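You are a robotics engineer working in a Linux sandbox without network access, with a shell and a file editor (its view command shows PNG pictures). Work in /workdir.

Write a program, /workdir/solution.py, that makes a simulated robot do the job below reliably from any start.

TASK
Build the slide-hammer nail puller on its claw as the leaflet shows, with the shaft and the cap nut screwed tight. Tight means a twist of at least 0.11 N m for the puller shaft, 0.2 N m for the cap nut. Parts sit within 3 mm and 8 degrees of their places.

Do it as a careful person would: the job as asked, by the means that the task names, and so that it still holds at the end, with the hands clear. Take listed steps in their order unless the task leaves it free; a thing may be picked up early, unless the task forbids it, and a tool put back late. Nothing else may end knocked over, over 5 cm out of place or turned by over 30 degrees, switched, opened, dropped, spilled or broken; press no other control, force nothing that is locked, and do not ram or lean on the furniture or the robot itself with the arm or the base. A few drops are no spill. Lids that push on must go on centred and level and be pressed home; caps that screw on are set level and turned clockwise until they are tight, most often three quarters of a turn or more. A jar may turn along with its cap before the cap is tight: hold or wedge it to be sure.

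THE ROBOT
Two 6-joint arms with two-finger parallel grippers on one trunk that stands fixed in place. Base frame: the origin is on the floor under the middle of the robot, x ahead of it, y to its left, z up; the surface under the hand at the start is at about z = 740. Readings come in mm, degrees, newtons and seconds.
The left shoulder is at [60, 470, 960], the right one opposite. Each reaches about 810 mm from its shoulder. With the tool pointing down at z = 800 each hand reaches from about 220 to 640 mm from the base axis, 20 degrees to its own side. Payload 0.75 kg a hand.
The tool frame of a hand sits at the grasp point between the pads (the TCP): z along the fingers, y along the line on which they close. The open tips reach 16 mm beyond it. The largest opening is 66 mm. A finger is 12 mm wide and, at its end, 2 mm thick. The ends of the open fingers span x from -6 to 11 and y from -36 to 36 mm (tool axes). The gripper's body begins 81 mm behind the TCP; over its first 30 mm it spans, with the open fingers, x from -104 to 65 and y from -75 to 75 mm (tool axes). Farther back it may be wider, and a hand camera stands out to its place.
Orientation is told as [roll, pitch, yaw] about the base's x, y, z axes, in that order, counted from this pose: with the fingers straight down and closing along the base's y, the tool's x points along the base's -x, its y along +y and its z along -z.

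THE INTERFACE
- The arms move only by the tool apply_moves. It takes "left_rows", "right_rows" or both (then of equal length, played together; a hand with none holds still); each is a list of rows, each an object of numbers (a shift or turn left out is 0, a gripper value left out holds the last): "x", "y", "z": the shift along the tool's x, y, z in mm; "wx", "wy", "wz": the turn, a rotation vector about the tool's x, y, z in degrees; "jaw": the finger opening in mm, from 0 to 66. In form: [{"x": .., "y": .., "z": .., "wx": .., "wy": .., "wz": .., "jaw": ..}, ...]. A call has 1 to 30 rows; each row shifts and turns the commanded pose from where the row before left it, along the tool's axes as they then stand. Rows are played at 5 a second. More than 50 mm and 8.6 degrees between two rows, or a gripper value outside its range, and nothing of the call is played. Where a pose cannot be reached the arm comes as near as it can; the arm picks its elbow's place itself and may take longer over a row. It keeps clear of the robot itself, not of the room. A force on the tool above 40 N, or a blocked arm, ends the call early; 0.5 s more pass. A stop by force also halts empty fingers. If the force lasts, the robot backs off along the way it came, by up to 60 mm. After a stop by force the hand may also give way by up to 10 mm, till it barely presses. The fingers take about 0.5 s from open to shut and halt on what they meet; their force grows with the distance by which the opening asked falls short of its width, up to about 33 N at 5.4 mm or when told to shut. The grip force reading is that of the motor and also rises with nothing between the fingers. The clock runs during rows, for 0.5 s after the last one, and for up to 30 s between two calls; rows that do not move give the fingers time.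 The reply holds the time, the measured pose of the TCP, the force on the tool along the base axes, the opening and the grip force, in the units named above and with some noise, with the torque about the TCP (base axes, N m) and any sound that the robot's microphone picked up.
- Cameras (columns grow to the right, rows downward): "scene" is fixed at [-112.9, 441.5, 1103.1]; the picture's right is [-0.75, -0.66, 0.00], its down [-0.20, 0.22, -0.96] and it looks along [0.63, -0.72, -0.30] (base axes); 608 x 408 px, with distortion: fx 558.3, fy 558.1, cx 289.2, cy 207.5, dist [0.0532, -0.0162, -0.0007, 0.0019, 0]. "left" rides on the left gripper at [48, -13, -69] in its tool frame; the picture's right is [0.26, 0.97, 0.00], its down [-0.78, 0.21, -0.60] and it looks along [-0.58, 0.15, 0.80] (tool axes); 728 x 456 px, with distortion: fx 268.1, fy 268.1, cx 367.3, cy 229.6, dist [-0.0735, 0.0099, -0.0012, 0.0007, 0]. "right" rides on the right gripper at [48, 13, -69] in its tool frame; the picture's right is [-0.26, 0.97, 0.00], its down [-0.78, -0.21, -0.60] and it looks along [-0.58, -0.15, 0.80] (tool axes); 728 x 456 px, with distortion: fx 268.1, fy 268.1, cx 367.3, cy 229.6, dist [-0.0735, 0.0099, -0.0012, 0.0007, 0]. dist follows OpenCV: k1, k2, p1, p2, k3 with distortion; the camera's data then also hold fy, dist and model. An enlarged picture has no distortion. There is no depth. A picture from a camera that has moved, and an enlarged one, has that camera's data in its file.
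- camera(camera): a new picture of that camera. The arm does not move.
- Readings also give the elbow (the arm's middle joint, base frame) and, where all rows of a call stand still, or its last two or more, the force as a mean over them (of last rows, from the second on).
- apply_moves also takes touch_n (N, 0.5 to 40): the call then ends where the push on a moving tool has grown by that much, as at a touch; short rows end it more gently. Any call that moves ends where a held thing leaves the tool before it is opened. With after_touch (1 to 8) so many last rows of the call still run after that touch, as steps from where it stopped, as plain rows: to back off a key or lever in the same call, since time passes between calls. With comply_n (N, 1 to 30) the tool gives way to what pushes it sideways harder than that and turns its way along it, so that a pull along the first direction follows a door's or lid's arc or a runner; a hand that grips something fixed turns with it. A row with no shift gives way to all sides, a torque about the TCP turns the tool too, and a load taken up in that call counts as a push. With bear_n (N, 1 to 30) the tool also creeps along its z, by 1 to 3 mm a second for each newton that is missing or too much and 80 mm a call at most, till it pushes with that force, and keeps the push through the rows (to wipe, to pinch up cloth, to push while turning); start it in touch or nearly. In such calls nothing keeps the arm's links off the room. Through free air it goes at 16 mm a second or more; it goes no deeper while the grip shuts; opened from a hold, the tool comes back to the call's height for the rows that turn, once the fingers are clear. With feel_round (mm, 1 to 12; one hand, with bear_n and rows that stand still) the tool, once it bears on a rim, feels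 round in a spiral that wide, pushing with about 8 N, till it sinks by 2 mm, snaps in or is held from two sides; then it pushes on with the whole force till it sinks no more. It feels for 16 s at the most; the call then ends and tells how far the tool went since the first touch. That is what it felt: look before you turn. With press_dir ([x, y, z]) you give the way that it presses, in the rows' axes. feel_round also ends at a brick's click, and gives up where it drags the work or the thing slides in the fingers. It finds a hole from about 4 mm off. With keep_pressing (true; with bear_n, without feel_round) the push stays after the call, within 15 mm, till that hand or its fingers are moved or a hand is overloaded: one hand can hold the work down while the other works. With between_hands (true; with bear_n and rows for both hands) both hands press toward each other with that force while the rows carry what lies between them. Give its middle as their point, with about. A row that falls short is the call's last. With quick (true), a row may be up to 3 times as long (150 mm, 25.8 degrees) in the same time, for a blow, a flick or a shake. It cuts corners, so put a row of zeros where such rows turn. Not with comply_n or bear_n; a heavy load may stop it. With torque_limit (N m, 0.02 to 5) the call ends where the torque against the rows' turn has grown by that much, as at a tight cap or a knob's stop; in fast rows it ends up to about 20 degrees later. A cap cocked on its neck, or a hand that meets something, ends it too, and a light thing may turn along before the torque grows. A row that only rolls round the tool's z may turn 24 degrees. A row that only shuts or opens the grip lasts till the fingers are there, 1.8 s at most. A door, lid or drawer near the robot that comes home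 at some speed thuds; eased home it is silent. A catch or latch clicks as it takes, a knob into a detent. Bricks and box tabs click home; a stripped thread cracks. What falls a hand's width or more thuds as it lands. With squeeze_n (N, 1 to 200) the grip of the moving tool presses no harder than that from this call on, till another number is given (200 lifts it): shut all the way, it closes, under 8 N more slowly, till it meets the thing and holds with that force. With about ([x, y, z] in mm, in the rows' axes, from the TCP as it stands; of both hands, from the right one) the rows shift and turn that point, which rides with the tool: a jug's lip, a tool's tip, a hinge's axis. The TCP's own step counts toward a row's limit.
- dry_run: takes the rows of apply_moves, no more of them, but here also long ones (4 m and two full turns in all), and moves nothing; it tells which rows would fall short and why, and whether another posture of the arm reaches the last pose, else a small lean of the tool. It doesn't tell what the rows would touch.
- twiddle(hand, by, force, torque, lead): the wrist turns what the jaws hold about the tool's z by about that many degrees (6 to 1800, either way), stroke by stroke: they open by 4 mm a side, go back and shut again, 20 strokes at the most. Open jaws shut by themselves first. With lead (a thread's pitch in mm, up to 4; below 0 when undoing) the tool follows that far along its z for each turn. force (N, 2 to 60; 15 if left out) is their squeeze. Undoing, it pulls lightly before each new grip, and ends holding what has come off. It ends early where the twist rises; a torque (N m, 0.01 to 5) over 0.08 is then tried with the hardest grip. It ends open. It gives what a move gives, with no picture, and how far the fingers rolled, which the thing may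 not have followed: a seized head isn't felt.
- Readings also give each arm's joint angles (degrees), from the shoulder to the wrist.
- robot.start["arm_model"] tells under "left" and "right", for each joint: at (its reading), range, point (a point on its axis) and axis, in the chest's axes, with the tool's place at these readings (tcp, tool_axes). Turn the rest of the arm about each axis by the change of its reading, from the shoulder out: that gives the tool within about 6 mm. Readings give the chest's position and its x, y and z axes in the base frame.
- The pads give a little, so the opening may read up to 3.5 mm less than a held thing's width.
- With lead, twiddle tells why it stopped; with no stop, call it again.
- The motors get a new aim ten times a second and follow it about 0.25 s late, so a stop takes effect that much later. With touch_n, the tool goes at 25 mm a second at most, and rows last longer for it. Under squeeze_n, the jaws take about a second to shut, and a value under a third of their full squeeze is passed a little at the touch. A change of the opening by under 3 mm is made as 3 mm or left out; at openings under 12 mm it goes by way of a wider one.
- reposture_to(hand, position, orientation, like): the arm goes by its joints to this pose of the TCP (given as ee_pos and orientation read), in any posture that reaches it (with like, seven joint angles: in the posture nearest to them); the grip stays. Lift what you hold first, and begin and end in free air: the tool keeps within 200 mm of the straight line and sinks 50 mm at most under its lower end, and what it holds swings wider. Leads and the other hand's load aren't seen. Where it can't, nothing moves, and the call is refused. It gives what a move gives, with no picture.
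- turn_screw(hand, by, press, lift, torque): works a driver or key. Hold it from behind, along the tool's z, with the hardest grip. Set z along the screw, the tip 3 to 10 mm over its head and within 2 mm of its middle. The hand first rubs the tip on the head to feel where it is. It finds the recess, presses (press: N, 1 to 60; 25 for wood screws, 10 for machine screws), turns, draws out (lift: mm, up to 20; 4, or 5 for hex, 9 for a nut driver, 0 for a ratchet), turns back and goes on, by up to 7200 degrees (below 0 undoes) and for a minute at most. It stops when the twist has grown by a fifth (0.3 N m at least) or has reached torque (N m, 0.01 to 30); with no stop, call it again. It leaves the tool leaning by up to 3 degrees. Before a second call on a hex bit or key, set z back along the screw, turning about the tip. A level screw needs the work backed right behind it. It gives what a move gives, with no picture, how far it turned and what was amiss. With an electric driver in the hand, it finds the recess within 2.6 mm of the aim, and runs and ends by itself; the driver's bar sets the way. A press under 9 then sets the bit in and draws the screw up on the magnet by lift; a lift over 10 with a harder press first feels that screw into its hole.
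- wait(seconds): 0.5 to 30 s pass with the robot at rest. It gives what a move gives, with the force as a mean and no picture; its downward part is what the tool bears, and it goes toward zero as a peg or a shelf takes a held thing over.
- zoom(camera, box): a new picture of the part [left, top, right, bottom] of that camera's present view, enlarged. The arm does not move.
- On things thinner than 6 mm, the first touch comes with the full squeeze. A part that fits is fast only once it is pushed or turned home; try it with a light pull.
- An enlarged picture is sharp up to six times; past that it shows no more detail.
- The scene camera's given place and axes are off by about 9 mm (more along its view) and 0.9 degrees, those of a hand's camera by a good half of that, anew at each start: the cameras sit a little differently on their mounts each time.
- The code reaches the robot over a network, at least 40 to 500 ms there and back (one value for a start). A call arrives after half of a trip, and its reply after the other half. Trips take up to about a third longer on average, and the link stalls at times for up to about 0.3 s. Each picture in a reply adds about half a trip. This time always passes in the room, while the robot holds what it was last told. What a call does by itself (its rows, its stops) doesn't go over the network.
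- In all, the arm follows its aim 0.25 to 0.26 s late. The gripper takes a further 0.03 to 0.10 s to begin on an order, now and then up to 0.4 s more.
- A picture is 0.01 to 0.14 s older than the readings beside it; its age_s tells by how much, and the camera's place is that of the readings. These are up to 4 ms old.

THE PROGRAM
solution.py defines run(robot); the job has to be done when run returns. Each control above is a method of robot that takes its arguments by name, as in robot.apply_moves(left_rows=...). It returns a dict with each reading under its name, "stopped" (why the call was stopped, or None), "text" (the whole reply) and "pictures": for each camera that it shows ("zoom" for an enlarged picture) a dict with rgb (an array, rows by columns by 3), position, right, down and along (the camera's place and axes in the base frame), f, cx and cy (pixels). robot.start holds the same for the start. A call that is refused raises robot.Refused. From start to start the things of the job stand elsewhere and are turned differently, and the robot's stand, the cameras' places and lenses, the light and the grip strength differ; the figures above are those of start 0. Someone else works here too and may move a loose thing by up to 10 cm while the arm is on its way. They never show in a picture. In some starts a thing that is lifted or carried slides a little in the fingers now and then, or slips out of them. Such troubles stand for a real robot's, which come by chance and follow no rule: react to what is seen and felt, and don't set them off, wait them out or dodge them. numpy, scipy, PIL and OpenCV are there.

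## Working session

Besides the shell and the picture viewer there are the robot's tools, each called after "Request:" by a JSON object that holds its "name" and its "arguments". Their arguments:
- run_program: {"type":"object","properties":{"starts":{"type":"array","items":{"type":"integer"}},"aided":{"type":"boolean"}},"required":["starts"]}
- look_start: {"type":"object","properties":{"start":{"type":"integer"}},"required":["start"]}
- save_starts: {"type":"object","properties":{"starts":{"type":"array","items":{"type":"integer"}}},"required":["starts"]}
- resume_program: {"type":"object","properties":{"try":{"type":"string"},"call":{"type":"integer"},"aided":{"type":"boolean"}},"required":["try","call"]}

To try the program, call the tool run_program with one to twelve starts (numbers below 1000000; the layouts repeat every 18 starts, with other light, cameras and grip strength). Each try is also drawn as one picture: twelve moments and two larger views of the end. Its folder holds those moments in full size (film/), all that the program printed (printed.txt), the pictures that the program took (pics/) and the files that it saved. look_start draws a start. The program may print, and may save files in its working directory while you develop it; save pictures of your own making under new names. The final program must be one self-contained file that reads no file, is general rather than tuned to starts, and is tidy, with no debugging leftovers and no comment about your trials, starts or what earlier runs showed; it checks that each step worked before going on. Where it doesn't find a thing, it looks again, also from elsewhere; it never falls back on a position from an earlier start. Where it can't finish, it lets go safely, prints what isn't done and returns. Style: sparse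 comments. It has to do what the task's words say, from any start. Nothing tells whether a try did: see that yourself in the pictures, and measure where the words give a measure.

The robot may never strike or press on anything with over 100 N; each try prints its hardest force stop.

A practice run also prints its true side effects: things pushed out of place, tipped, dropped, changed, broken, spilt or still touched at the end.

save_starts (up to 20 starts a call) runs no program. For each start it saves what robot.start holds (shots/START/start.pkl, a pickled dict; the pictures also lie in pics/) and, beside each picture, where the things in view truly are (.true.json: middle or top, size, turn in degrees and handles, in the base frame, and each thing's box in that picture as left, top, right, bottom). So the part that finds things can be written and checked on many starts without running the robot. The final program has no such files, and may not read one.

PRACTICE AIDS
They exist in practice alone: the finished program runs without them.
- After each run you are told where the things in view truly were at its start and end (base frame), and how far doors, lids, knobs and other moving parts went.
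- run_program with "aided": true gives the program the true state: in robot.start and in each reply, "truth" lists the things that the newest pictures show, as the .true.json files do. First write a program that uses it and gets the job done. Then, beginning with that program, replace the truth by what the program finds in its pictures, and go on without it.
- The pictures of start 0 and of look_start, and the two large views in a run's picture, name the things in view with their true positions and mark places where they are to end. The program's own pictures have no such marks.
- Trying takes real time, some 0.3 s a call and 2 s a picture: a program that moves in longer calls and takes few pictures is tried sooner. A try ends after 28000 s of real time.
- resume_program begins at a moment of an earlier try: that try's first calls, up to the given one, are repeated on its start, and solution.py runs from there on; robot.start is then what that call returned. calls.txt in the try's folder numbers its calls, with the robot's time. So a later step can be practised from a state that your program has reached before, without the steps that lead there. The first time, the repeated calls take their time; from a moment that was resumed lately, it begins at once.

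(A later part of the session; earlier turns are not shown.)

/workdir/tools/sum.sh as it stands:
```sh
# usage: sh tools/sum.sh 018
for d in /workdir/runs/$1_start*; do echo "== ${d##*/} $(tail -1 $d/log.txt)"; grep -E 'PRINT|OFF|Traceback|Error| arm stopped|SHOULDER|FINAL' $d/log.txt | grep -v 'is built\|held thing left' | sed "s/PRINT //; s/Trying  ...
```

Request:
{"name": "run_program", "arguments": {"starts": [18,20,22,24,26,28,30,32,33,35], "aided": true}}

```text
start 18: the program ran to its end; ended at 1787 s after 1032 calls; force stops 1, the hardest at 40 N; side effects: none; picture: runs/019_start18/film.png
truly, at the start (base frame, mm): anvil ring middle [377.0, -218.0, 744.0], turned -48.0 degrees; rubber buffer middle [576.0, -166.0, 745.0], turned 172.0 degrees; sliding weight middle [591.0, -274.0, 769.0], turned -4.0 degrees; stop collar middle [591.0, -56.0, 746.0], turned -120.0 degrees; brass ferrule middle [364.0, -285.0, 744.0], turned -63.0 degrees; leather grip middle [341.0, 50.0, 749.0], turned -34.0 degrees; white spacer middle [429.0, -294.0, 744.0], turned 81.0 degrees; leather grip middle [487.0, -355.0, 749.0], turned -12.0 degrees; brass ferrule middle [489.0, -289.0, 744.0], turned 21.0 degrees; puller shaft middle [286.0, -161.0, 760.0], turned 180.0 degrees; cap nut middle [343.0, -17.0, 750.0], turned 81.0 degrees; tote end middle [410.0, -477.0, 827.0], turned -90.0 degrees; puller claw middle [450.0, -131.0, 765.0], turned -90.0 degrees; wax middle [315.0, 175.0, 749.0], turned -78.0 degrees; pins middle [405.0, 175.0, 749.0], turned -95.0 degrees; tote end middle [410.0, -519.0, 827.0], turned -90.0 degrees
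truly, at the end (base frame, mm): anvil ring middle [450.0, -150.0, 796.0], turned -127.0 degrees; rubber buffer middle [450.0, -150.0, 806.0], turned 128.0 degrees; sliding weight middle [450.0, -150.0, 840.0], turned 42.0 degrees; stop collar middle [450.0, -150.0, 921.0], turned 172.0 degrees; brass ferrule middle [450.0, -150.0, 931.0], turned 129.0 degrees; leather grip middle [450.0, -150.0, 945.0], turned -91.0 degrees; white spacer middle [450.0, -150.0, 959.0], turned -64.0 degrees; leather grip middle [450.0, -150.0, 972.0], turned 130.0 degrees; brass ferrule middle [450.0, -150.0, 986.0], turned -171.0 degrees; puller shaft middle [450.0, -150.0, 886.0], turned 24.0 degrees; cap nut middle [450.0, -150.0, 1001.0], turned 66.0 degrees; tote end middle [410.0, -477.0, 827.0], turned -90.0 degrees; tote end middle [410.0, -519.0, 827.0], turned -90.0 degrees; cross divider middle [410.0, -561.0, 770.0], turned -90.0 degrees; cross divider middle [410.0, -603.0, 770.0], turned -90.0 degrees; blue card box middle [419.0, 380.0, 741.0], turned -90.0 degrees
truly, parts that move: blue card box left front ear turns from 90 (shut) to 0 (open) degrees: -0 at the start, -0 to -0 on the way, -0 at the end; blue card box inner wall turns from 90 (shut) to 0 (open) degrees: 0 at the start, 0 to 0 on the way, 0 at the end; blue card box wall top turns from 90 (shut) to 0 (open) degrees: -0 at the start, -0 to -0 on the way, -0 at the end; blue card box front wall turns from 90 (shut) to 0 (open) degrees: -0 at the start, -0 to -0 on the way, -0 at the end; blue card box right front ear turns from 90 (shut) to 0 (open) degrees: -0 at the start, -0 to -0 on the way, -0 at the end; blue card box right back ear turns from 90 (shut) to 0 (open) degrees: 0 at the start, 0 to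 0 on the way, 0 at the end; blue card box back wall turns from 90 (shut) to 0 (open) degrees: -0 at the start, -0 to -0 on the way, -0 at the end; blue card box right side turns from 90 (shut) to 0 (open) degrees: 0 at the start, 0 to 0 on the way, 0 at the end

start 20: the program ran to its end; ended at 307 s after 143 calls; force stops 0; side effects: none; picture: runs/019_start20/film.png
truly, at the start (base frame, mm): anvil ring middle [595.0, -302.0, 744.0], turned 131.0 degrees; rubber buffer middle [534.0, -66.0, 745.0], turned 124.0 degrees; sliding weight middle [430.0, -274.0, 769.0], turned -27.0 degrees; stop collar middle [346.0, -9.0, 746.0], turned 52.0 degrees; brass ferrule middle [491.0, 76.0, 744.0], turned -45.0 degrees; leather grip middle [287.0, 61.0, 749.0], turned -130.0 degrees; white spacer middle [463.0, -40.0, 744.0], turned 89.0 degrees; leather grip middle [447.0, -344.0, 749.0], turned 138.0 degrees; brass ferrule middle [348.0, -178.0, 744.0], turned 115.0 degrees; puller shaft middle [286.0, -161.0, 760.0], turned 180.0 degrees; cap nut middle [425.0, 14.0, 750.0], turned -114.0 degrees; tote end middle [410.0, -477.0, 827.0], turned -90.0 degrees; tote end middle [410.0, -519.0, 827.0], turned -90.0 degrees; wax middle [315.0, 175.0, 749.0], turned -78.0 degrees; cross divider middle [410.0, -561.0, 770.0], turned -90.0 degrees; pins middle [405.0, 175.0, 749.0], turned -95.0 degrees
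truly, at the end (base frame, mm): anvil ring middle [595.0, -302.0, 744.0], turned 131.0 degrees; rubber buffer middle [287.0, -361.0, 745.0], turned -98.0 degrees; sliding weight middle [430.0, -274.0, 769.0], turned -27.0 degrees; stop collar middle [346.0, -9.0, 746.0], turned 52.0 degrees; brass ferrule middle [491.0, 76.0, 744.0], turned -45.0 degrees; leather grip middle [287.0, 61.0, 749.0], turned -130.0 degrees; white spacer middle [463.0, -40.0, 744.0], turned 89.0 degrees; leather grip middle [447.0, -344.0, 749.0], turned 138.0 degrees; brass ferrule middle [348.0, -178.0, 744.0], turned 115.0 degrees; puller shaft middle [285.0, -160.0, 760.0], turned 180.0 degrees; cap nut middle [425.0, 14.0, 750.0], turned -114.0 degrees; tote end middle [410.0, -477.0, 827.0], turned -90.0 degrees; tote end middle [410.0, -519.0, 827.0], turned -90.0 degrees; blue card box left front ear middle [324.0, 491.0, 741.0], turned to -0.0 degrees (shut 90.0, open 0.0); cross divider middle [410.0, -561.0, 770.0], turned -90.0 degrees; cross divider middle [410.0, -603.0, 770.0], turned -90.0 degrees
truly, parts that move: blue card box left front ear turns from 90 (shut) to 0 (open) degrees: -0 at the start, -0 to -0 on the way, -0 at the end; blue card box inner wall turns from 90 (shut) to 0 (open) degrees: 0 at the start, 0 to 0 on the way, 0 at the end; blue card box wall top turns from 90 (shut) to 0 (open) degrees: -0 at the start, -0 to -0 on the way, -0 at the end; blue card box front wall turns from 90 (shut) to 0 (open) degrees: -0 at the start, -0 to -0 on the way, -0 at the end; blue card box right front ear turns from 90 (shut) to 0 (open) degrees: -0 at the start, -0 to -0 on the way, -0 at the end; blue card box right back ear turns from 90 (shut) to 0 (open)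 degrees: 0 at the start, 0 to 0 on the way, 0 at the end; blue card box back wall turns from 90 (shut) to 0 (open) degrees: -0 at the start, -0 to -0 on the way, -0 at the end; blue card box right side turns from 90 (shut) to 0 (open) degrees: 0 at the start, 0 to 0 on the way, 0 at the end

start 22: the program ran to its end; ended at 375 s after 193 calls; force stops 0; side effects: none; picture: runs/019_start22/film.png
truly, at the start (base frame, mm): anvil ring middle [489.0, 46.0, 744.0], turned 76.0 degrees; rubber buffer middle [563.0, -147.0, 745.0], turned 163.0 degrees; sliding weight middle [559.0, -205.0, 769.0], turned 71.0 degrees; stop collar middle [548.0, 100.0, 746.0], turned 29.0 degrees; brass ferrule middle [379.0, -116.0, 744.0], turned 30.0 degrees; leather grip middle [458.0, 139.0, 749.0], turned -86.0 degrees; white spacer middle [335.0, -58.0, 744.0], turned -102.0 degrees; leather grip middle [455.0, -195.0, 749.0], turned 35.0 degrees; brass ferrule middle [397.0, 30.0, 744.0], turned 172.0 degrees; puller shaft middle [286.0, -111.0, 760.0], turned 180.0 degrees; cap nut middle [423.0, -280.0, 750.0], turned -166.0 degrees; tote end middle [410.0, -427.0, 827.0], turned -90.0 degrees; tote end middle [410.0, -469.0, 827.0], turned -90.0 degrees; cross divider middle [410.0, -511.0, 770.0], turned -90.0 degrees; handle rod middle [559.0, -510.0, 762.0], turned 0.0 degrees; cross divider middle [410.0, -553.0, 770.0], turned -90.0 degrees
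truly, at the end (base frame, mm): anvil ring middle [489.0, 46.0, 744.0], turned 76.0 degrees; rubber buffer middle [294.0, -309.0, 745.0], turned 4.0 degrees; sliding weight middle [559.0, -205.0, 769.0], turned 71.0 degrees; stop collar middle [548.0, 100.0, 746.0], turned 29.0 degrees; brass ferrule middle [379.0, -116.0, 744.0], turned 30.0 degrees; leather grip middle [458.0, 139.0, 749.0], turned -86.0 degrees; white spacer middle [366.0, -211.0, 744.0], turned -101.0 degrees; leather grip middle [455.0, -195.0, 749.0], turned 35.0 degrees; brass ferrule middle [397.0, 30.0, 744.0], turned 172.0 degrees; puller shaft middle [286.0, -111.0, 760.0], turned 180.0 degrees; cap nut middle [423.0, -280.0, 750.0], turned -166.0 degrees; tote end middle [410.0, -469.0, 827.0], turned -90.0 degrees; tote end middle [410.0, -427.0, 827.0], turned -90.0 degrees; cross divider middle [410.0, -511.0, 770.0], turned -90.0 degrees; cross divider middle [410.0, -553.0, 770.0], turned -90.0 degrees; blue card box middle [419.0, 430.0, 741.0], turned -90.0 degrees
truly, parts that move: blue card box inner wall turns from 90 (shut) to 0 (open) degrees: 0 at the start, 0 to 0 on the way, 0 at the end; blue card box wall top turns from 90 (shut) to 0 (open) degrees: -0 at the start, -0 to -0 on the way, -0 at the end; blue card box right front ear turns from 90 (shut) to 0 (open) degrees: -0 at the start, -0 to -0 on the way, -0 at the end; blue card box front wall turns from 90 (shut) to 0 (open) degrees: -0 at the start, -0 to -0 on the way, -0 at the end; blue card box right back ear turns from 90 (shut) to 0 (open) degrees: 0 at the start, 0 to 0 on the way, 0 at the end; blue card box right side turns from 90 (shut) to 0 (open) degrees: 0 at the start, 0 to 0 on the way, 0 at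 the end; blue card box right lid wing turns from 90 (shut) to 0 (open) degrees: 0 at the start, 0 to 0 on the way, 0 at the end; blue card box back wall turns from 90 (shut) to 0 (open) degrees: -0 at the start, -0 to -0 on the way, -0 at the end

start 24: the program ran to its end; ended at 1621 s after 943 calls; force stops 1, the hardest at 40 N; side effects: none; picture: runs/019_start24/film.png
truly, at the start (base frame, mm): anvil ring middle [340.0, -77.0, 744.0], turned 148.0 degrees; rubber buffer middle [449.0, 67.0, 745.0], turned 78.0 degrees; sliding weight middle [585.0, -219.0, 769.0], turned -50.0 degrees; stop collar middle [521.0, 35.0, 746.0], turned -62.0 degrees; brass ferrule middle [567.0, -113.0, 744.0], turned -124.0 degrees; leather grip middle [397.0, 13.0, 749.0], turned 21.0 degrees; white spacer middle [518.0, 110.0, 744.0], turned 170.0 degrees; leather grip middle [385.0, -219.0, 749.0], turned 173.0 degrees; brass ferrule middle [491.0, -286.0, 744.0], turned 125.0 degrees; puller shaft middle [286.0, -110.0, 760.0], turned -180.0 degrees; cap nut middle [344.0, 59.0, 750.0], turned -139.0 degrees; wax middle [315.0, 225.0, 749.0], turned -78.0 degrees; pins middle [405.0, 225.0, 749.0], turned -95.0 degrees; puller claw middle [450.0, -81.0, 765.0], turned -90.0 degrees; tote end middle [410.0, -427.0, 827.0], turned -90.0 degrees; brads middle [495.0, 220.0, 749.0], turned -81.0 degrees
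truly, at the end (base frame, mm): anvil ring middle [450.0, -100.0, 796.0], turned -143.0 degrees; rubber buffer middle [450.0, -100.0, 806.0], turned 125.0 degrees; sliding weight middle [450.0, -100.0, 840.0], turned -29.0 degrees; stop collar middle [450.0, -100.0, 921.0], turned -25.0 degrees; brass ferrule middle [450.0, -100.0, 931.0], turned -160.0 degrees; leather grip middle [450.0, -100.0, 972.0], turned 73.0 degrees; white spacer middle [450.0, -100.0, 959.0], turned 84.0 degrees; leather grip middle [450.0, -100.0, 945.0], turned 24.0 degrees; brass ferrule middle [450.0, -100.0, 986.0], turned -63.0 degrees; puller shaft middle [450.0, -100.0, 886.0], turned 30.0 degrees; cap nut middle [450.0, -100.0, 1001.0], turned 120.0 degrees; tote end middle [410.0, -469.0, 827.0], turned -90.0 degrees; tote end middle [410.0, -427.0, 827.0], turned -90.0 degrees; cross divider middle [410.0, -511.0, 770.0], turned -90.0 degrees; cross divider middle [410.0, -553.0, 770.0], turned -90.0 degrees; blue card box right side middle [419.0, 319.0, 741.0], turned to 0.0 degrees (shut 90.0, open 0.0)
truly, parts that move: blue card box inner wall turns from 90 (shut) to 0 (open) degrees: 0 at the start, 0 to 0 on the way, 0 at the end; blue card box wall top turns from 90 (shut) to 0 (open) degrees: -0 at the start, -0 to -0 on the way, -0 at the end; blue card box front wall turns from 90 (shut) to 0 (open) degrees: -0 at the start, -0 to -0 on the way, -0 at the end; blue card box left front ear turns from 90 (shut) to 0 (open) degrees: -0 at the start, -0 to -0 on the way, -0 at the end; blue card box right front ear turns from 90 (shut) to 0 (open) degrees: -0 at the start, -0 to -0 on the way, -0 at the end; blue card box right back ear turns from 90 (shut) to 0 (open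) degrees: 0 at the start, 0 to 0 on the way, 0 at the end; blue card box right side turns from 90 (shut) to 0 (open) degrees: 0 at the start, 0 to 0 on the way, 0 at the end; blue card box right lid wing turns from 90 (shut) to 0 (open) degrees: 0 at the start, 0 to 0 on the way, 0 at the end

start 26: the program ran to its end; ended at 1525 s after 1107 calls; force stops 0; side effects: none; picture: runs/019_start26/film.png
truly, at the start (base frame, mm): anvil ring middle [552.0, -237.0, 744.0], turned 180.0 degrees; rubber buffer middle [513.0, -46.0, 745.0], turned 42.0 degrees; sliding weight middle [423.0, -306.0, 769.0], turned -34.0 degrees; stop collar middle [436.0, -243.0, 746.0], turned -5.0 degrees; brass ferrule middle [410.0, -115.0, 744.0], turned -29.0 degrees; leather grip middle [383.0, -189.0, 749.0], turned 70.0 degrees; white spacer middle [499.0, -241.0, 744.0], turned 11.0 degrees; leather grip middle [535.0, -298.0, 749.0], turned -50.0 degrees; brass ferrule middle [317.0, 41.0, 744.0], turned 140.0 degrees; puller shaft middle [336.0, -161.0, 760.0], turned 180.0 degrees; cap nut middle [510.0, 76.0, 750.0], turned -152.0 degrees; wax middle [365.0, 175.0, 749.0], turned -78.0 degrees; pins middle [455.0, 175.0, 749.0], turned -95.0 degrees; tote end middle [460.0, -477.0, 827.0], turned -90.0 degrees; tote end middle [460.0, -519.0, 827.0], turned -90.0 degrees; blue card box right front ear middle [374.0, 269.0, 741.0], turned to -0.0 degrees (shut 90.0, open 0.0)
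truly, at the end (base frame, mm): anvil ring middle [500.0, -151.0, 796.0], turned -158.0 degrees; rubber buffer middle [500.0, -150.0, 806.0], turned 57.0 degrees; sliding weight middle [500.0, -150.0, 840.0], turned 123.0 degrees; stop collar middle [500.0, -150.0, 921.0], turned -66.0 degrees; brass ferrule middle [500.0, -150.0, 931.0], turned -2.0 degrees; leather grip middle [500.0, -150.0, 972.0], turned -48.0 degrees; white spacer middle [500.0, -150.0, 959.0], turned -99.0 degrees; leather grip middle [500.0, -150.0, 945.0], turned -145.0 degrees; brass ferrule middle [500.0, -150.0, 986.0], turned 61.0 degrees; cap nut middle [500.0, -150.0, 1001.0], turned 167.0 degrees; tote end middle [460.0, -477.0, 827.0], turned -90.0 degrees; tote end middle [460.0, -519.0, 827.0], turned -90.0 degrees; blue card box inner wall middle [322.0, 380.0, 741.0], turned to 0.0 degrees (shut 90.0, open 0.0); blue card box wall top middle [349.0, 380.0, 741.0], turned to -0.0 degrees (shut 90.0, open 0.0); blue card box front wall middle [376.0, 380.0, 741.0], turned to -0.0 degrees (shut 90.0, open 0.0); cross divider middle [460.0, -561.0, 770.0], turned -90.0 degrees
truly, parts that move: blue card box right front ear turns from 90 (shut) to 0 (open) degrees: -0 at the start, -0 to -0 on the way, -0 at the end; blue card box left front ear turns from 90 (shut) to 0 (open) degrees: -0 at the start, -0 to -0 on the way, -0 at the end; blue card box inner wall turns from 90 (shut) to 0 (open) degrees: 0 at the start, 0 to 0 on the way, 0 at the end; blue card box wall top turns from 90 (shut) to 0 (open) degrees: -0 at the start, -0 to -0 on the way, -0 at the end; blue card box front wall turns from 90 (shut) to 0 (open) degrees: -0 at the start, -0 to -0 on the way, -0 at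 the end; blue card box right side turns from 90 (shut) to 0 (open) degrees: 0 at the start, 0 to 0 on the way, 0 at the end; blue card box right back ear turns from 90 (shut) to 0 (open) degrees: 0 at the start, 0 to 0 on the way, 0 at the end; blue card box back wall turns from 90 (shut) to 0 (open) degrees: -0 at the start, -0 to -0 on the way, -0 at the end

start 28: the program ran to its end; ended at 412 s after 185 calls; force stops 0; side effects: none; picture: runs/019_start28/film.png
truly, at the start (base frame, mm): anvil ring middle [253.0, 85.0, 744.0], turned 91.0 degrees; rubber buffer middle [496.0, 56.0, 745.0], turned 42.0 degrees; sliding weight middle [354.0, -168.0, 769.0], turned 87.0 degrees; stop collar middle [574.0, 215.0, 746.0], turned 104.0 degrees; brass ferrule middle [451.0, -230.0, 744.0], turned -27.0 degrees; leather grip middle [370.0, 134.0, 749.0], turned 151.0 degrees; white spacer middle [536.0, -189.0, 744.0], turned 172.0 degrees; leather grip middle [548.0, -27.0, 749.0], turned -158.0 degrees; brass ferrule middle [546.0, -89.0, 744.0], turned -22.0 degrees; puller shaft middle [286.0, -111.0, 760.0], turned 180.0 degrees; cap nut middle [354.0, -32.0, 750.0], turned -155.0 degrees; tote end middle [410.0, -427.0, 827.0], turned -90.0 degrees; wax middle [315.0, 225.0, 749.0], turned -78.0 degrees; pins middle [405.0, 225.0, 749.0], turned -95.0 degrees; puller claw middle [450.0, -81.0, 765.0], turned -90.0 degrees; tote end middle [410.0, -469.0, 827.0], turned -90.0 degrees
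truly, at the end (base frame, mm): anvil ring middle [253.0, 85.0, 744.0], turned 91.0 degrees; rubber buffer middle [496.0, 56.0, 745.0], turned 42.0 degrees; sliding weight middle [354.0, -168.0, 769.0], turned 87.0 degrees; stop collar middle [412.0, 39.0, 746.0], turned 24.0 degrees; brass ferrule middle [451.0, -230.0, 744.0], turned -27.0 degrees; leather grip middle [370.0, 134.0, 749.0], turned 151.0 degrees; white spacer middle [536.0, -189.0, 744.0], turned 172.0 degrees; leather grip middle [548.0, -27.0, 749.0], turned -158.0 degrees; brass ferrule middle [282.0, -316.0, 744.0], turned 154.0 degrees; puller shaft middle [285.0, -111.0, 760.0], turned -179.0 degrees; cap nut middle [354.0, -32.0, 750.0], turned -155.0 degrees; tote end middle [410.0, -469.0, 827.0], turned -90.0 degrees; tote end middle [410.0, -427.0, 827.0], turned -90.0 degrees; blue card box left side middle [419.0, 541.0, 741.0], turned to 0.0 degrees (shut 90.0, open 0.0); blue card box left front ear middle [324.0, 541.0, 741.0], turned to -0.0 degrees (shut 90.0, open 0.0); cross divider middle [410.0, -511.0, 770.0], turned -90.0 degrees
truly, parts that move: blue card box inner wall turns from 90 (shut) to 0 (open) degrees: 0 at the start, 0 to 0 on the way, 0 at the end; blue card box wall top turns from 90 (shut) to 0 (open) degrees: -0 at the start, -0 to -0 on the way, -0 at the end; blue card box right front ear turns from 90 (shut) to 0 (open) degrees: -0 at the start, -0 to -0 on the way, -0 at the end; blue card box front wall turns from 90 (shut) to 0 (open) degrees: -0 at the start, -0 to -0 on the way, -0 at the end; blue card box right side turns from 90 (shut) to 0 (open) degrees: 0 at the start, 0 to 0 on the way, 0 at the end; blue card box right lid wing turns from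 90 (shut) to 0 (open) degrees: 0 at the start, 0 to 0 on the way, 0 at the end; blue card box back wall turns from 90 (shut) to 0 (open) degrees: -0 at the start, -0 to -0 on the way, -0 at the end; blue card box right back ear turns from 90 (shut) to 0 (open) degrees: 0 at the start, 0 to 0 on the way, 0 at the end

start 30: the program ran to its end; ended at 1420 s after 910 calls; force stops 0; side effects: none; picture: runs/019_start30/film.png
truly, at the start (base frame, mm): anvil ring middle [338.0, -244.0, 744.0], turned -132.0 degrees; rubber buffer middle [411.0, -273.0, 745.0], turned -140.0 degrees; sliding weight middle [487.0, -209.0, 769.0], turned -140.0 degrees; stop collar middle [364.0, -133.0, 746.0], turned 147.0 degrees; brass ferrule middle [426.0, 123.0, 744.0], turned -85.0 degrees; leather grip middle [288.0, 144.0, 749.0], turned -138.0 degrees; white spacer middle [572.0, -95.0, 744.0], turned 69.0 degrees; leather grip middle [467.0, 48.0, 749.0], turned -116.0 degrees; brass ferrule middle [590.0, -208.0, 744.0], turned -2.0 degrees; puller shaft middle [286.0, -111.0, 760.0], turned 180.0 degrees; cap nut middle [507.0, -294.0, 750.0], turned 126.0 degrees; tote end middle [410.0, -427.0, 827.0], turned -90.0 degrees; tote end middle [410.0, -469.0, 827.0], turned -90.0 degrees; wax middle [315.0, 225.0, 749.0], turned -78.0 degrees; pins middle [405.0, 225.0, 749.0], turned -95.0 degrees; puller claw middle [450.0, -81.0, 765.0], turned -90.0 degrees
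truly, at the end (base frame, mm): anvil ring middle [450.0, -100.0, 796.0], turned -162.0 degrees; rubber buffer middle [450.0, -100.0, 806.0], turned -162.0 degrees; sliding weight middle [450.0, -101.0, 840.0], turned 107.0 degrees; stop collar middle [450.0, -100.0, 921.0], turned -159.0 degrees; brass ferrule middle [449.0, -100.0, 931.0], turned 153.0 degrees; leather grip middle [450.0, -100.0, 972.0], turned -166.0 degrees; white spacer middle [450.0, -100.0, 959.0], turned 32.0 degrees; leather grip middle [450.0, -100.0, 945.0], turned -105.0 degrees; brass ferrule middle [450.0, -100.0, 986.0], turned -7.0 degrees; puller shaft middle [450.0, -100.0, 886.0], turned 22.0 degrees; cap nut middle [450.0, -100.0, 1001.0], turned -31.0 degrees; tote end middle [410.0, -469.0, 827.0], turned -90.0 degrees; tote end middle [410.0, -427.0, 827.0], turned -90.0 degrees; cross divider middle [410.0, -511.0, 770.0], turned -90.0 degrees; cross divider middle [410.0, -553.0, 770.0], turned -90.0 degrees; wax middle [315.0, 225.0, 749.0], turned -78.0 degrees
truly, parts that move: blue card box inner wall turns from 90 (shut) to 0 (open) degrees: 0 at the start, 0 to 0 on the way, 0 at the end; blue card box wall top turns from 90 (shut) to 0 (open) degrees: -0 at the start, -0 to -0 on the way, -0 at the end; blue card box front wall turns from 90 (shut) to 0 (open) degrees: -0 at the start, -0 to -0 on the way, -0 at the end; blue card box right front ear turns from 90 (shut) to 0 (open) degrees: -0 at the start, -0 to -0 on the way, -0 at the end; blue card box right back ear turns from 90 (shut) to 0 (open) degrees: 0 at the start, 0 to 0 on the way, 0 at the end; blue card box right side turns from 90 (shut) to 0 (open) degrees: 0 at the start, 0 to 0 on the way, 0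 at the end; blue card box right lid wing turns from 90 (shut) to 0 (open) degrees: 0 at the start, 0 to 0 on the way, 0 at the end; blue card box back wall turns from 90 (shut) to 0 (open) degrees: -0 at the start, -0 to -0 on the way, -0 at the end

start 32: the program ran to its end; ended at 2070 s after 1174 calls; force stops 5, the hardest at 56 N; side effects: sp leaflet was pushed out of place; picture: runs/019_start32/film.png
truly, at the start (base frame, mm): anvil ring middle [368.0, -116.0, 744.0], turned 124.0 degrees; rubber buffer middle [481.0, -288.0, 745.0], turned 170.0 degrees; sliding weight middle [566.0, -203.0, 769.0], turned -69.0 degrees; stop collar middle [279.0, 44.0, 746.0], turned -3.0 degrees; brass ferrule middle [560.0, -4.0, 744.0], turned -117.0 degrees; leather grip middle [436.0, 77.0, 749.0], turned -51.0 degrees; white spacer middle [573.0, -279.0, 744.0], turned 159.0 degrees; leather grip middle [364.0, -222.0, 749.0], turned -178.0 degrees; brass ferrule middle [384.0, 101.0, 744.0], turned -90.0 degrees; puller shaft middle [286.0, -110.0, 760.0], turned -180.0 degrees; cap nut middle [405.0, 15.0, 750.0], turned 41.0 degrees; wax middle [315.0, 225.0, 749.0], turned -78.0 degrees; pins middle [405.0, 225.0, 749.0], turned -95.0 degrees; brads middle [495.0, 220.0, 749.0], turned -81.0 degrees; puller claw middle [450.0, -81.0, 765.0], turned -90.0 degrees; blue card box right front ear middle [324.0, 320.0, 741.0], turned to -0.0 degrees (shut 90.0, open 0.0)
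truly, at the end (base frame, mm): anvil ring middle [450.0, -98.0, 796.0], turned 27.0 degrees; rubber buffer middle [449.0, -98.0, 806.0], turned 165.0 degrees; sliding weight middle [450.0, -99.0, 840.0], turned -70.0 degrees; stop collar middle [450.0, -98.0, 921.0], turned -72.0 degrees; brass ferrule middle [428.0, 86.0, 744.0], turned -52.0 degrees; leather grip middle [406.0, 100.0, 749.0], turned -52.0 degrees; white spacer middle [584.0, -286.0, 744.0], turned 161.0 degrees; leather grip middle [364.0, -222.0, 749.0], turned -178.0 degrees; brass ferrule middle [811.0, -4.0, 744.0], turned -105.0 degrees; puller shaft middle [450.0, -98.0, 886.0], turned 29.0 degrees; cap nut middle [405.0, 15.0, 750.0], turned 41.0 degrees; tote end middle [410.0, -469.0, 827.0], turned -90.0 degrees; tote end middle [411.0, -427.0, 827.0], turned -90.0 degrees; cross divider middle [410.0, -511.0, 770.0], turned -90.0 degrees; blue card box wall top middle [283.0, 437.0, 742.0], turned to -0.0 degrees (shut 90.0, open 0.0); blue card box inner wall middle [256.0, 436.0, 742.0], turned to -0.0 degrees (shut 90.0, open 0.0)
truly, parts that move: blue card box right front ear turns from 90 (shut) to 0 (open) degrees: -0 at the start, -0 to -0 on the way, 0 at the end; blue card box inner wall turns from 90 (shut) to 0 (open) degrees: 0 at the start, 0 to 0 on the way, -0 at the end; blue card box wall top turns from 90 (shut) to 0 (open) degrees: -0 at the start, -0 to -0 on the way, -0 at the end; blue card box front wall turns from 90 (shut) to 0 (open) degrees: -0 at the start, -0 to -0 on the way, 0 at the end; blue card box left front ear turns from 90 (shut) to 0 (open) degrees: -0 at the start, -0 to -0 on the way, 0 at the end; blue card box right back ear turns from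 90 (shut) to 0 (open) degrees: 0 at the start, 0 to 0 on the way, 0 at the end; blue card box right side turns from 90 (shut) to 0 (open) degrees: 0 at the start, 0 to 0 on the way, -0 at the end; blue card box right lid wing turns from 90 (shut) to 0 (open) degrees: 0 at the start, 0 to 0 on the way, 0 at the end

start 33: the program ran to its end; ended at 1506 s after 1056 calls; force stops 0; side effects: none; picture: runs/019_start33/film.png
truly, at the start (base frame, mm): anvil ring middle [439.0, 15.0, 744.0], turned -80.0 degrees; rubber buffer middle [499.0, -99.0, 745.0], turned 156.0 degrees; sliding weight middle [642.0, 89.0, 769.0], turned -8.0 degrees; stop collar middle [356.0, 204.0, 746.0], turned -68.0 degrees; brass ferrule middle [441.0, -133.0, 744.0], turned -146.0 degrees; leather grip middle [569.0, 188.0, 749.0], turned -88.0 degrees; white spacer middle [438.0, 68.0, 744.0], turned 55.0 degrees; leather grip middle [505.0, 107.0, 749.0], turned 35.0 degrees; brass ferrule middle [569.0, -192.0, 744.0], turned -61.0 degrees; puller shaft middle [386.0, -11.0, 760.0], turned 180.0 degrees; cap nut middle [478.0, 171.0, 750.0], turned 87.0 degrees; tote end middle [510.0, -327.0, 827.0], turned -90.0 degrees; tote end middle [510.0, -369.0, 827.0], turned -90.0 degrees; puller claw middle [550.0, 19.0, 765.0], turned -90.0 degrees; cross divider middle [510.0, -411.0, 770.0], turned -90.0 degrees; wax middle [415.0, 325.0, 749.0], turned -78.0 degrees
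truly, at the end (base frame, mm): anvil ring middle [550.0, 0.0, 796.0], turned 14.0 degrees; rubber buffer middle [550.0, 0.0, 806.0], turned 121.0 degrees; sliding weight middle [550.0, 0.0, 840.0], turned -27.0 degrees; stop collar middle [550.0, 0.0, 921.0], turned 35.0 degrees; brass ferrule middle [550.0, 0.0, 931.0], turned 140.0 degrees; leather grip middle [550.0, 0.0, 972.0], turned -178.0 degrees; white spacer middle [550.0, 0.0, 959.0], turned 93.0 degrees; leather grip middle [550.0, 0.0, 945.0], turned 43.0 degrees; brass ferrule middle [550.0, 0.0, 986.0], turned 27.0 degrees; puller shaft middle [550.0, 0.0, 886.0], turned 40.0 degrees; cap nut middle [550.0, 0.0, 1001.0], turned 141.0 degrees; tote end middle [510.0, -369.0, 827.0], turned -90.0 degrees; wax middle [415.0, 325.0, 749.0], turned -78.0 degrees; tote end middle [510.0, -327.0, 827.0], turned -90.0 degrees; cross divider middle [510.0, -453.0, 770.0], turned -90.0 degrees; cross divider middle [510.0, -411.0, 770.0], turned -90.0 degrees
truly, parts that move: blue card box inner wall turns from 90 (shut) to 0 (open) degrees: 0 at the start, 0 to 0 on the way, 0 at the end; blue card box wall top turns from 90 (shut) to 0 (open) degrees: -0 at the start, -0 to -0 on the way, -0 at the end; blue card box right front ear turns from 90 (shut) to 0 (open) degrees: -0 at the start, -0 to -0 on the way, -0 at the end; blue card box front wall turns from 90 (shut) to 0 (open) degrees: -0 at the start, -0 to -0 on the way, -0 at the end; blue card box right side turns from 90 (shut) to 0 (open) degrees: 0 at the start, 0 to 0 on the way, 0 at the end; blue card box right back ear turns from 90 (shut) to 0 (open) degrees: 0 at the start, 0 to 0 on the way, 0 at the end; blue card box right lid wing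 turns from 90 (shut) to 0 (open) degrees: 0 at the start, 0 to 0 on the way, 0 at the end

start 35: the program ran to its end; ended at 327 s after 141 calls; force stops 0; side effects: none; picture: runs/019_start35/film.png
truly, at the start (base frame, mm): anvil ring middle [410.0, -270.0, 744.0], turned 112.0 degrees; rubber buffer middle [430.0, -30.0, 745.0], turned 135.0 degrees; sliding weight middle [275.0, -329.0, 769.0], turned -7.0 degrees; stop collar middle [482.0, -324.0, 746.0], turned 78.0 degrees; brass ferrule middle [550.0, -182.0, 744.0], turned -124.0 degrees; leather grip middle [562.0, -115.0, 749.0], turned 82.0 degrees; white spacer middle [362.0, -17.0, 744.0], turned 171.0 degrees; leather grip middle [283.0, 2.0, 749.0], turned -2.0 degrees; brass ferrule middle [340.0, 110.0, 744.0], turned 58.0 degrees; puller shaft middle [286.0, -161.0, 760.0], turned 180.0 degrees; cap nut middle [497.0, -37.0, 750.0], turned 122.0 degrees; tote end middle [410.0, -477.0, 827.0], turned -90.0 degrees; tote end middle [410.0, -519.0, 827.0], turned -90.0 degrees; wax middle [315.0, 175.0, 749.0], turned -78.0 degrees; pins middle [405.0, 175.0, 749.0], turned -95.0 degrees; puller claw middle [450.0, -131.0, 765.0], turned -90.0 degrees
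truly, at the end (base frame, mm): anvil ring middle [410.0, -270.0, 744.0], turned 112.0 degrees; rubber buffer middle [430.0, -30.0, 745.0], turned 135.0 degrees; sliding weight middle [275.0, -329.0, 769.0], turned -7.0 degrees; stop collar middle [482.0, -324.0, 746.0], turned 78.0 degrees; brass ferrule middle [550.0, -182.0, 744.0], turned -124.0 degrees; leather grip middle [562.0, -115.0, 749.0], turned 82.0 degrees; white spacer middle [362.0, -17.0, 744.0], turned 171.0 degrees; leather grip middle [283.0, 2.0, 749.0], turned -2.0 degrees; brass ferrule middle [340.0, 110.0, 744.0], turned 58.0 degrees; puller shaft middle [286.0, -161.0, 760.0], turned 180.0 degrees; cap nut middle [497.0, -37.0, 750.0], turned 122.0 degrees; tote end middle [410.0, -477.0, 827.0], turned -90.0 degrees; tote end middle [410.0, -519.0, 827.0], turned -90.0 degrees; blue card box left front ear middle [324.0, 491.0, 741.0], turned to -0.0 degrees (shut 90.0, open 0.0); cross divider middle [410.0, -561.0, 770.0], turned -90.0 degrees; blue card box front wall middle [326.0, 380.0, 741.0], turned to -0.0 degrees (shut 90.0, open 0.0)
truly, parts that move: blue card box left front ear turns from 90 (shut) to 0 (open) degrees: -0 at the start, -0 to -0 on the way, -0 at the end; blue card box inner wall turns from 90 (shut) to 0 (open) degrees: 0 at the start, 0 to 0 on the way, 0 at the end; blue card box wall top turns from 90 (shut) to 0 (open) degrees: -0 at the start, -0 to -0 on the way, -0 at the end; blue card box front wall turns from 90 (shut) to 0 (open) degrees: -0 at the start, -0 to -0 on the way, -0 at the end; blue card box right front ear turns from 90 (shut) to 0 (open) degrees: -0 at the start, -0 to -0 on the way, -0 at the end; blue card box right back ear turns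 from 90 (shut) to 0 (open) degrees: 0 at the start, 0 to 0 on the way, 0 at the end; blue card box back wall turns from 90 (shut) to 0 (open) degrees: -0 at the start, -0 to -0 on the way, -0 at the end; blue card box right side turns from 90 (shut) to 0 (open) degrees: 0 at the start, 0 to 0 on the way, 0 at the end
```

```bash
cd /workdir; sh tools/sum.sh 019 200 16
```

```text
== 019_start18 1786 END
415 OFF right [ 5.9 -25.4 32.6 -107.3 -73.9 140.1] [ 14. 47.1 81.4 54.8 73. -126.7]
426 OFF right [ 6.6 -26.2 31.3 -49.2 -71.7 82.7] [ 14. 47.1 81.4 54.8 73. -126.7]
428 OFF right [ 6.5 -26.2 31.3 -48.8 -71.6 82.3] [ 14. 47.1 81.4 54.8 73. -126.7]
439 OFF right [ -0.9 -12.2 16.1 23.2 -26.5 -21.2] [ 14. 47.1 81.4 54.8 73. -126.7]
439 right arm does not get to its place.
441 OFF right [ 11.9 -16.1 28.5 44.8 -41.9 -50. ] [ 0.7 45.1 79.1 62.6 80.8 -124.8]
442 OFF right [ 11.9 -16.1 28.5 45.1 -42. -50. ] [ 0.7 45.1 79.1 62.6 80.8 -124.8]
443 OFF right [ 11.8 -16.3 28.6 45.4 -42.5 -50.6] [ 0.7 45.1 79.1 62.6 80.8 -124.8]
446 OFF right [ 8.2 -16.7 27.7 24.7 -39.3 -27.9] [ 0.7 45.1 79.1 62.6 80.8 -124.8]
448 OFF right [ 2.4 23.7 -48.9 -35.5 -15.4 -5. ] [ 11.3 1.7 161.6 147.6 46.6 -170. ]
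452 OFF right [ 3. 23.4 -48.6 -34.6 -15.6 -4.9] [ 11.3 1.7 161.6 147.6 46.6 -170. ]
459 OFF right [ 3. 23.7 -48.7 -34.1 -15.4 -5.4] [ 11.3 1.7 161.6 147.6 46.6 -170. ]
468 OFF right [ 3.1 23.7 -48.9 -35. -15.6 -4.4] [ 11.3 1.7 161.6 147.6 46.6 -170. ]
480 right arm stopped in row 13 right hand): the arm was blocked forearm on the robots body); the commanded pose is now t [ 541.6 -244.3 875.8]
480 OFF right [ -3.8 18.1 -5.6 -47.2 -3.8 -3.6] [ 76.3 44. 81.8 -48.6 92.2 132.9]
553 OFF right [-25.6 -56.4 50.4 87.6 -54.8 -80.4] [ 76.3 44. 81.8 -48.6 92.2 132.9]
== 019_start20 307 END
180 OFF left [ -3.2 -13.1 26.6 6.6 -1.2 -16.9] [ -85.8 46.5 81.4 74.8 63.9 -120.6]
182 OFF left [ -4.1 -13.2 26.6 6.5 -0.9 -16.7] [ -85.8 46.5 81.4 74.8 63.9 -120.6]
185 OFF left [ -4. -13.2 26.8 6.7 -1.1 -16.7] [ -85.8 46.5 81.4 74.8 63.9 -120.6]
188 OFF left [ -4. -13.2 26.9 6.8 -1.2 -16.7] [ -85.8 46.5 81.4 74.8 63.9 -120.6]
188 left arm does not get to its place.
194 OFF left [25.7 0.3 2.7 -1.3 -1.5 27.5] [ 0. -26. 112. 0. 95. 0.]
196 OFF left [26.1 0.7 1.2 -1.5 -1.4 27.4] [ 0. -26. 112. 0. 95. 0.]
199 OFF left [26.3 0.4 1.3 -1.6 -1.3 27.7] [ 0. -26. 112. 0. 95. 0.]
202 OFF left [26.4 0.5 1.4 -1.6 -1.5 27.7] [ 0. -26. 112. 0. 95. 0.]
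202 left arm does not get to its place.
222 OFF left [26.1 0.6 1.2 -1.7 -1.2 27.4] [ 0. -26. 112. 0. 95. 0.]
224 OFF left [26. 0.6 1.1 -1.7 -1.2 27.3] [ 0. -26. 112. 0. 95. 0.]
227 OFF left [26.3 0.5 1.5 -1.6 -1.6 27.6] [ 0. -26. 112. 0. 95. 0.]
231 OFF left [25.7 0.7 1.3 -1.4 -1.4 27. ] [ 0. -26. 112. 0. 95. 0.]
231 left arm does not get to its place.
233 OFF left [26. 0.5 1.1 -1.7 -0.9 27.2] [ 0. -26. 112. 0. 95. 0.]
== 019_start22 374 END
182 puller shaft is no longer where it was.
205 puller shaft is no longer where it was.
229 puller shaft is no longer where it was.
252 puller shaft is no longer where it was.
276 puller shaft is no longer where it was.
299 puller shaft is no longer where it was.
323 puller shaft is no longer where it was.
347 puller shaft is no longer where it was.
371 puller shaft is no longer where it was.
371 Stopped: all tries with the puller shaft failed. Not done: puller shaft anvil ring rubber buffer sliding weight stop collar brass ferrule leather grip white spacer leather grip brass ferrule cap n
374 FINAL [anvi 489 46 744 0) bras 379 -116 744 0) whit 366 -211 744 0) bras 397 30 744 0) rubb 294 -309 745 0) stop 548 100 746 0) leat 458 139 749 0) leat 455 -195 749 0) cap  423 -280 750 0) pull 2
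== 019_start24 1619 END
482 OFF right [ 3.7 -17.5 25.3 -86.4 -66.7 109.7] [ 18.7 46.1 83.7 61.9 65.5 -120.8]
487 right arm stopped in row 11 right hand): the force on the tool passed its limit at 40 N the readings are from after th [ 553.2 -252.1 831.2]
487 OFF right [ -3.7 -3.4 18.7 -107.7 -85.3 116.9] [ 18.7 46.1 83.7 61.9 65.5 -120.8]
1619 FINAL [anvi 450 -100 796 0) rubb 450 -100 806 0) slid 450 -100 840 0) pull 450 -100 886 0) stop 450 -100 921 0) bras 450 -100 931 0) leat 450 -100 945 0) whit 450 -100 959 0) leat 450 -100 972 0)
== 019_start26 1524 END
578 SHOULDER 0
588 SHOULDER 1
1417 cap nut does not get tight.
1524 FINAL [anvi 500 -151 796 0) rubb 500 -150 806 0) slid 500 -150 840 0) pull 500 -150 886 0) stop 500 -150 921 0) bras 500 -150 931 0) leat 500 -150 945 0) whit 500 -150 959 0) leat 500 -150 972 0)
== 019_start28 411 END
240 OFF left [ 9. -11.3 26.5 28.4 -8.9 -22.9] [ -88. 39.4 98.3 82.5 56.8 -128.3]
242 OFF left [ 9. -12.6 26.5 27.6 -8.4 -22.2] [ -88. 39.4 98.3 82.5 56.8 -128.3]
246 OFF left [ 9.1 -12.1 26.5 28. -8.1 -22.5] [ -88. 39.4 98.3 82.5 56.8 -128.3]
250 OFF left [ 9.1 -12.2 26.3 27.7 -8.2 -22.3] [ -88. 39.4 98.3 82.5 56.8 -128.3]
250 left arm does not get to its place.
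255 OFF left [ 16.5 23.2 -16.7 -2.8 -4.3 24.6] [ 0. -26. 112. 0. 95. 0.]
258 OFF left [ 16.4 24. -17.6 -2.7 -3.8 24.5] [ 0. -26. 112. 0. 95. 0.]
262 OFF left [ 16.9 24.3 -17.5 -2.7 -4.2 25. ] [ 0. -26. 112. 0. 95. 0.]
267 OFF left [ 16.6 24.2 -17.6 -2.6 -4. 24.6] [ 0. -26. 112. 0. 95. 0.]
267 left arm does not get to its place.
293 OFF left [ 16.3 24.1 -17.8 -2.5 -3.8 24.1] [ 0. -26. 112. 0. 95. 0.]
296 OFF left [ 16.6 24.1 -17.7 -2.5 -4. 24.3] [ 0. -26. 112. 0. 95. 0.]
300 OFF left [ 16.6 24.1 -17.6 -2.7 -4. 24.6] [ 0. -26. 112. 0. 95. 0.]
305 OFF left [ 16.5 23.9 -17.6 -2.5 -3.8 24.6] [ 0. -26. 112. 0. 95. 0.]
305 left arm does not get to its place.
307 OFF left [ 16.7 23.9 -17.4 -2.7 -4. 24.8] [ 0. -26. 112. 0. 95. 0.]
== 019_start30 1419 END
709 brass ferrule is no longer where it was.
1419 FINAL [anvi 450 -100 796 0) rubb 450 -100 806 0) slid 450 -101 840 0) pull 450 -100 886 0) stop 450 -100 921 0) bras 449 -100 931 0) leat 450 -100 945 0) whit 450 -100 959 0) leat 450 -100 972 0)
== 019_start32 2069 END
375 OFF right [ 3.9 -17.4 25.7 -89. -66.3 112.9] [ 20.1 46.3 83.2 58.6 65.4 -122.4]
378 right arm stopped in row 12 right hand): the force on the tool passed its limit at 40 N the readings are from after th [ 546.4 -244.4 827.1]
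378 OFF right [ -3.4 -2.9 17.8 -111.5 -85.5 120.8] [ 20.1 46.3 83.2 58.6 65.4 -122.4]
493 OFF right [ 14.1 -4.9 -9.7 -38.4 29.6 47.8] [ 25. 28.2 130.7 9.2 -28.4 -4.8]
497 OFF right [ 14.2 -4. -10.2 33.6 29.9 -24.2] [ 25. 28.2 130.7 9.2 -28.4 -4.8]
502 OFF right [ 14.6 -3.8 -10.1 -4. 30. 14.3] [ 25. 28.2 130.7 9.2 -28.4 -4.8]
508 OFF right [ 14.2 -3.8 -10. 20.7 29.8 -10.9] [ 25. 28.2 130.7 9.2 -28.4 -4.8]
508 right arm does not get to its place.
514 right arm stopped in row 5 right hand): the force on the tool passed its limit at 56 N the readings are from after the [ 414.5 -174.3 796.8]
514 OFF right [ 42.7 0.2 7.9 -3.2 -22.9 84.7] [ 1. 23.6 97.1 28.8 58.2 -94.4]
547 OFF right [ -6. -9.2 -7.3 24.9 30.2 -41. ] [ 25. 28.2 130.8 9.2 -28.4 -4.8]
548 OFF right [ -5.9 -9.3 -7.3 26.2 30.2 -42.3] [ 25. 28.2 130.8 9.2 -28.4 -4.8]
553 OFF right [ -5.5 -10.2 -7.3 -3. 30. -12.9] [ 25. 28.2 130.8 9.2 -28.4 -4.8]
557 OFF right [ -5.5 -10.5 -7. -6.1 29.7 -9.5] [ 25. 28.2 130.8 9.2 -28.4 -4.8]
557 right arm does not get to its place.
561 OFF right [ 4.4 10.6 -31.6 -14.9 28.5 10.8] [ 1. 23.6 97.2 28.9 58.2 -94.4]
== 019_start33 1506 END
1506 FINAL [anvi 550 0 796 0) rubb 550 0 806 0) slid 550 0 840 0) pull 550 0 886 0) stop 550 0 921 0) bras 550 0 931 0) leat 550 0 945 0) whit 550 0 959 0) leat 550 0 972 0) bras 550 0 986 0) cap  550
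== 019_start35 326 END
125 puller shaft is no longer where it was.
150 puller shaft is no longer where it was.
175 puller shaft is no longer where it was.
199 puller shaft is no longer where it was.
224 puller shaft is no longer where it was.
249 puller shaft is no longer where it was.
273 puller shaft is no longer where it was.
298 puller shaft is no longer where it was.
322 puller shaft is no longer where it was.
322 Stopped: all tries with the puller shaft failed. Not done: puller shaft anvil ring rubber buffer sliding weight stop collar brass ferrule leather grip white spacer leather grip brass ferrule cap n
326 FINAL [anvi 410 -270 744 0) bras 550 -182 744 0) whit 362 -17 744 0) bras 340 110 744 0) rubb 430 -30 745 0) stop 482 -324 746 0) leat 562 -115 749 0) leat 283 2 749 0) cap  497 -37 750 0) pull 28
```

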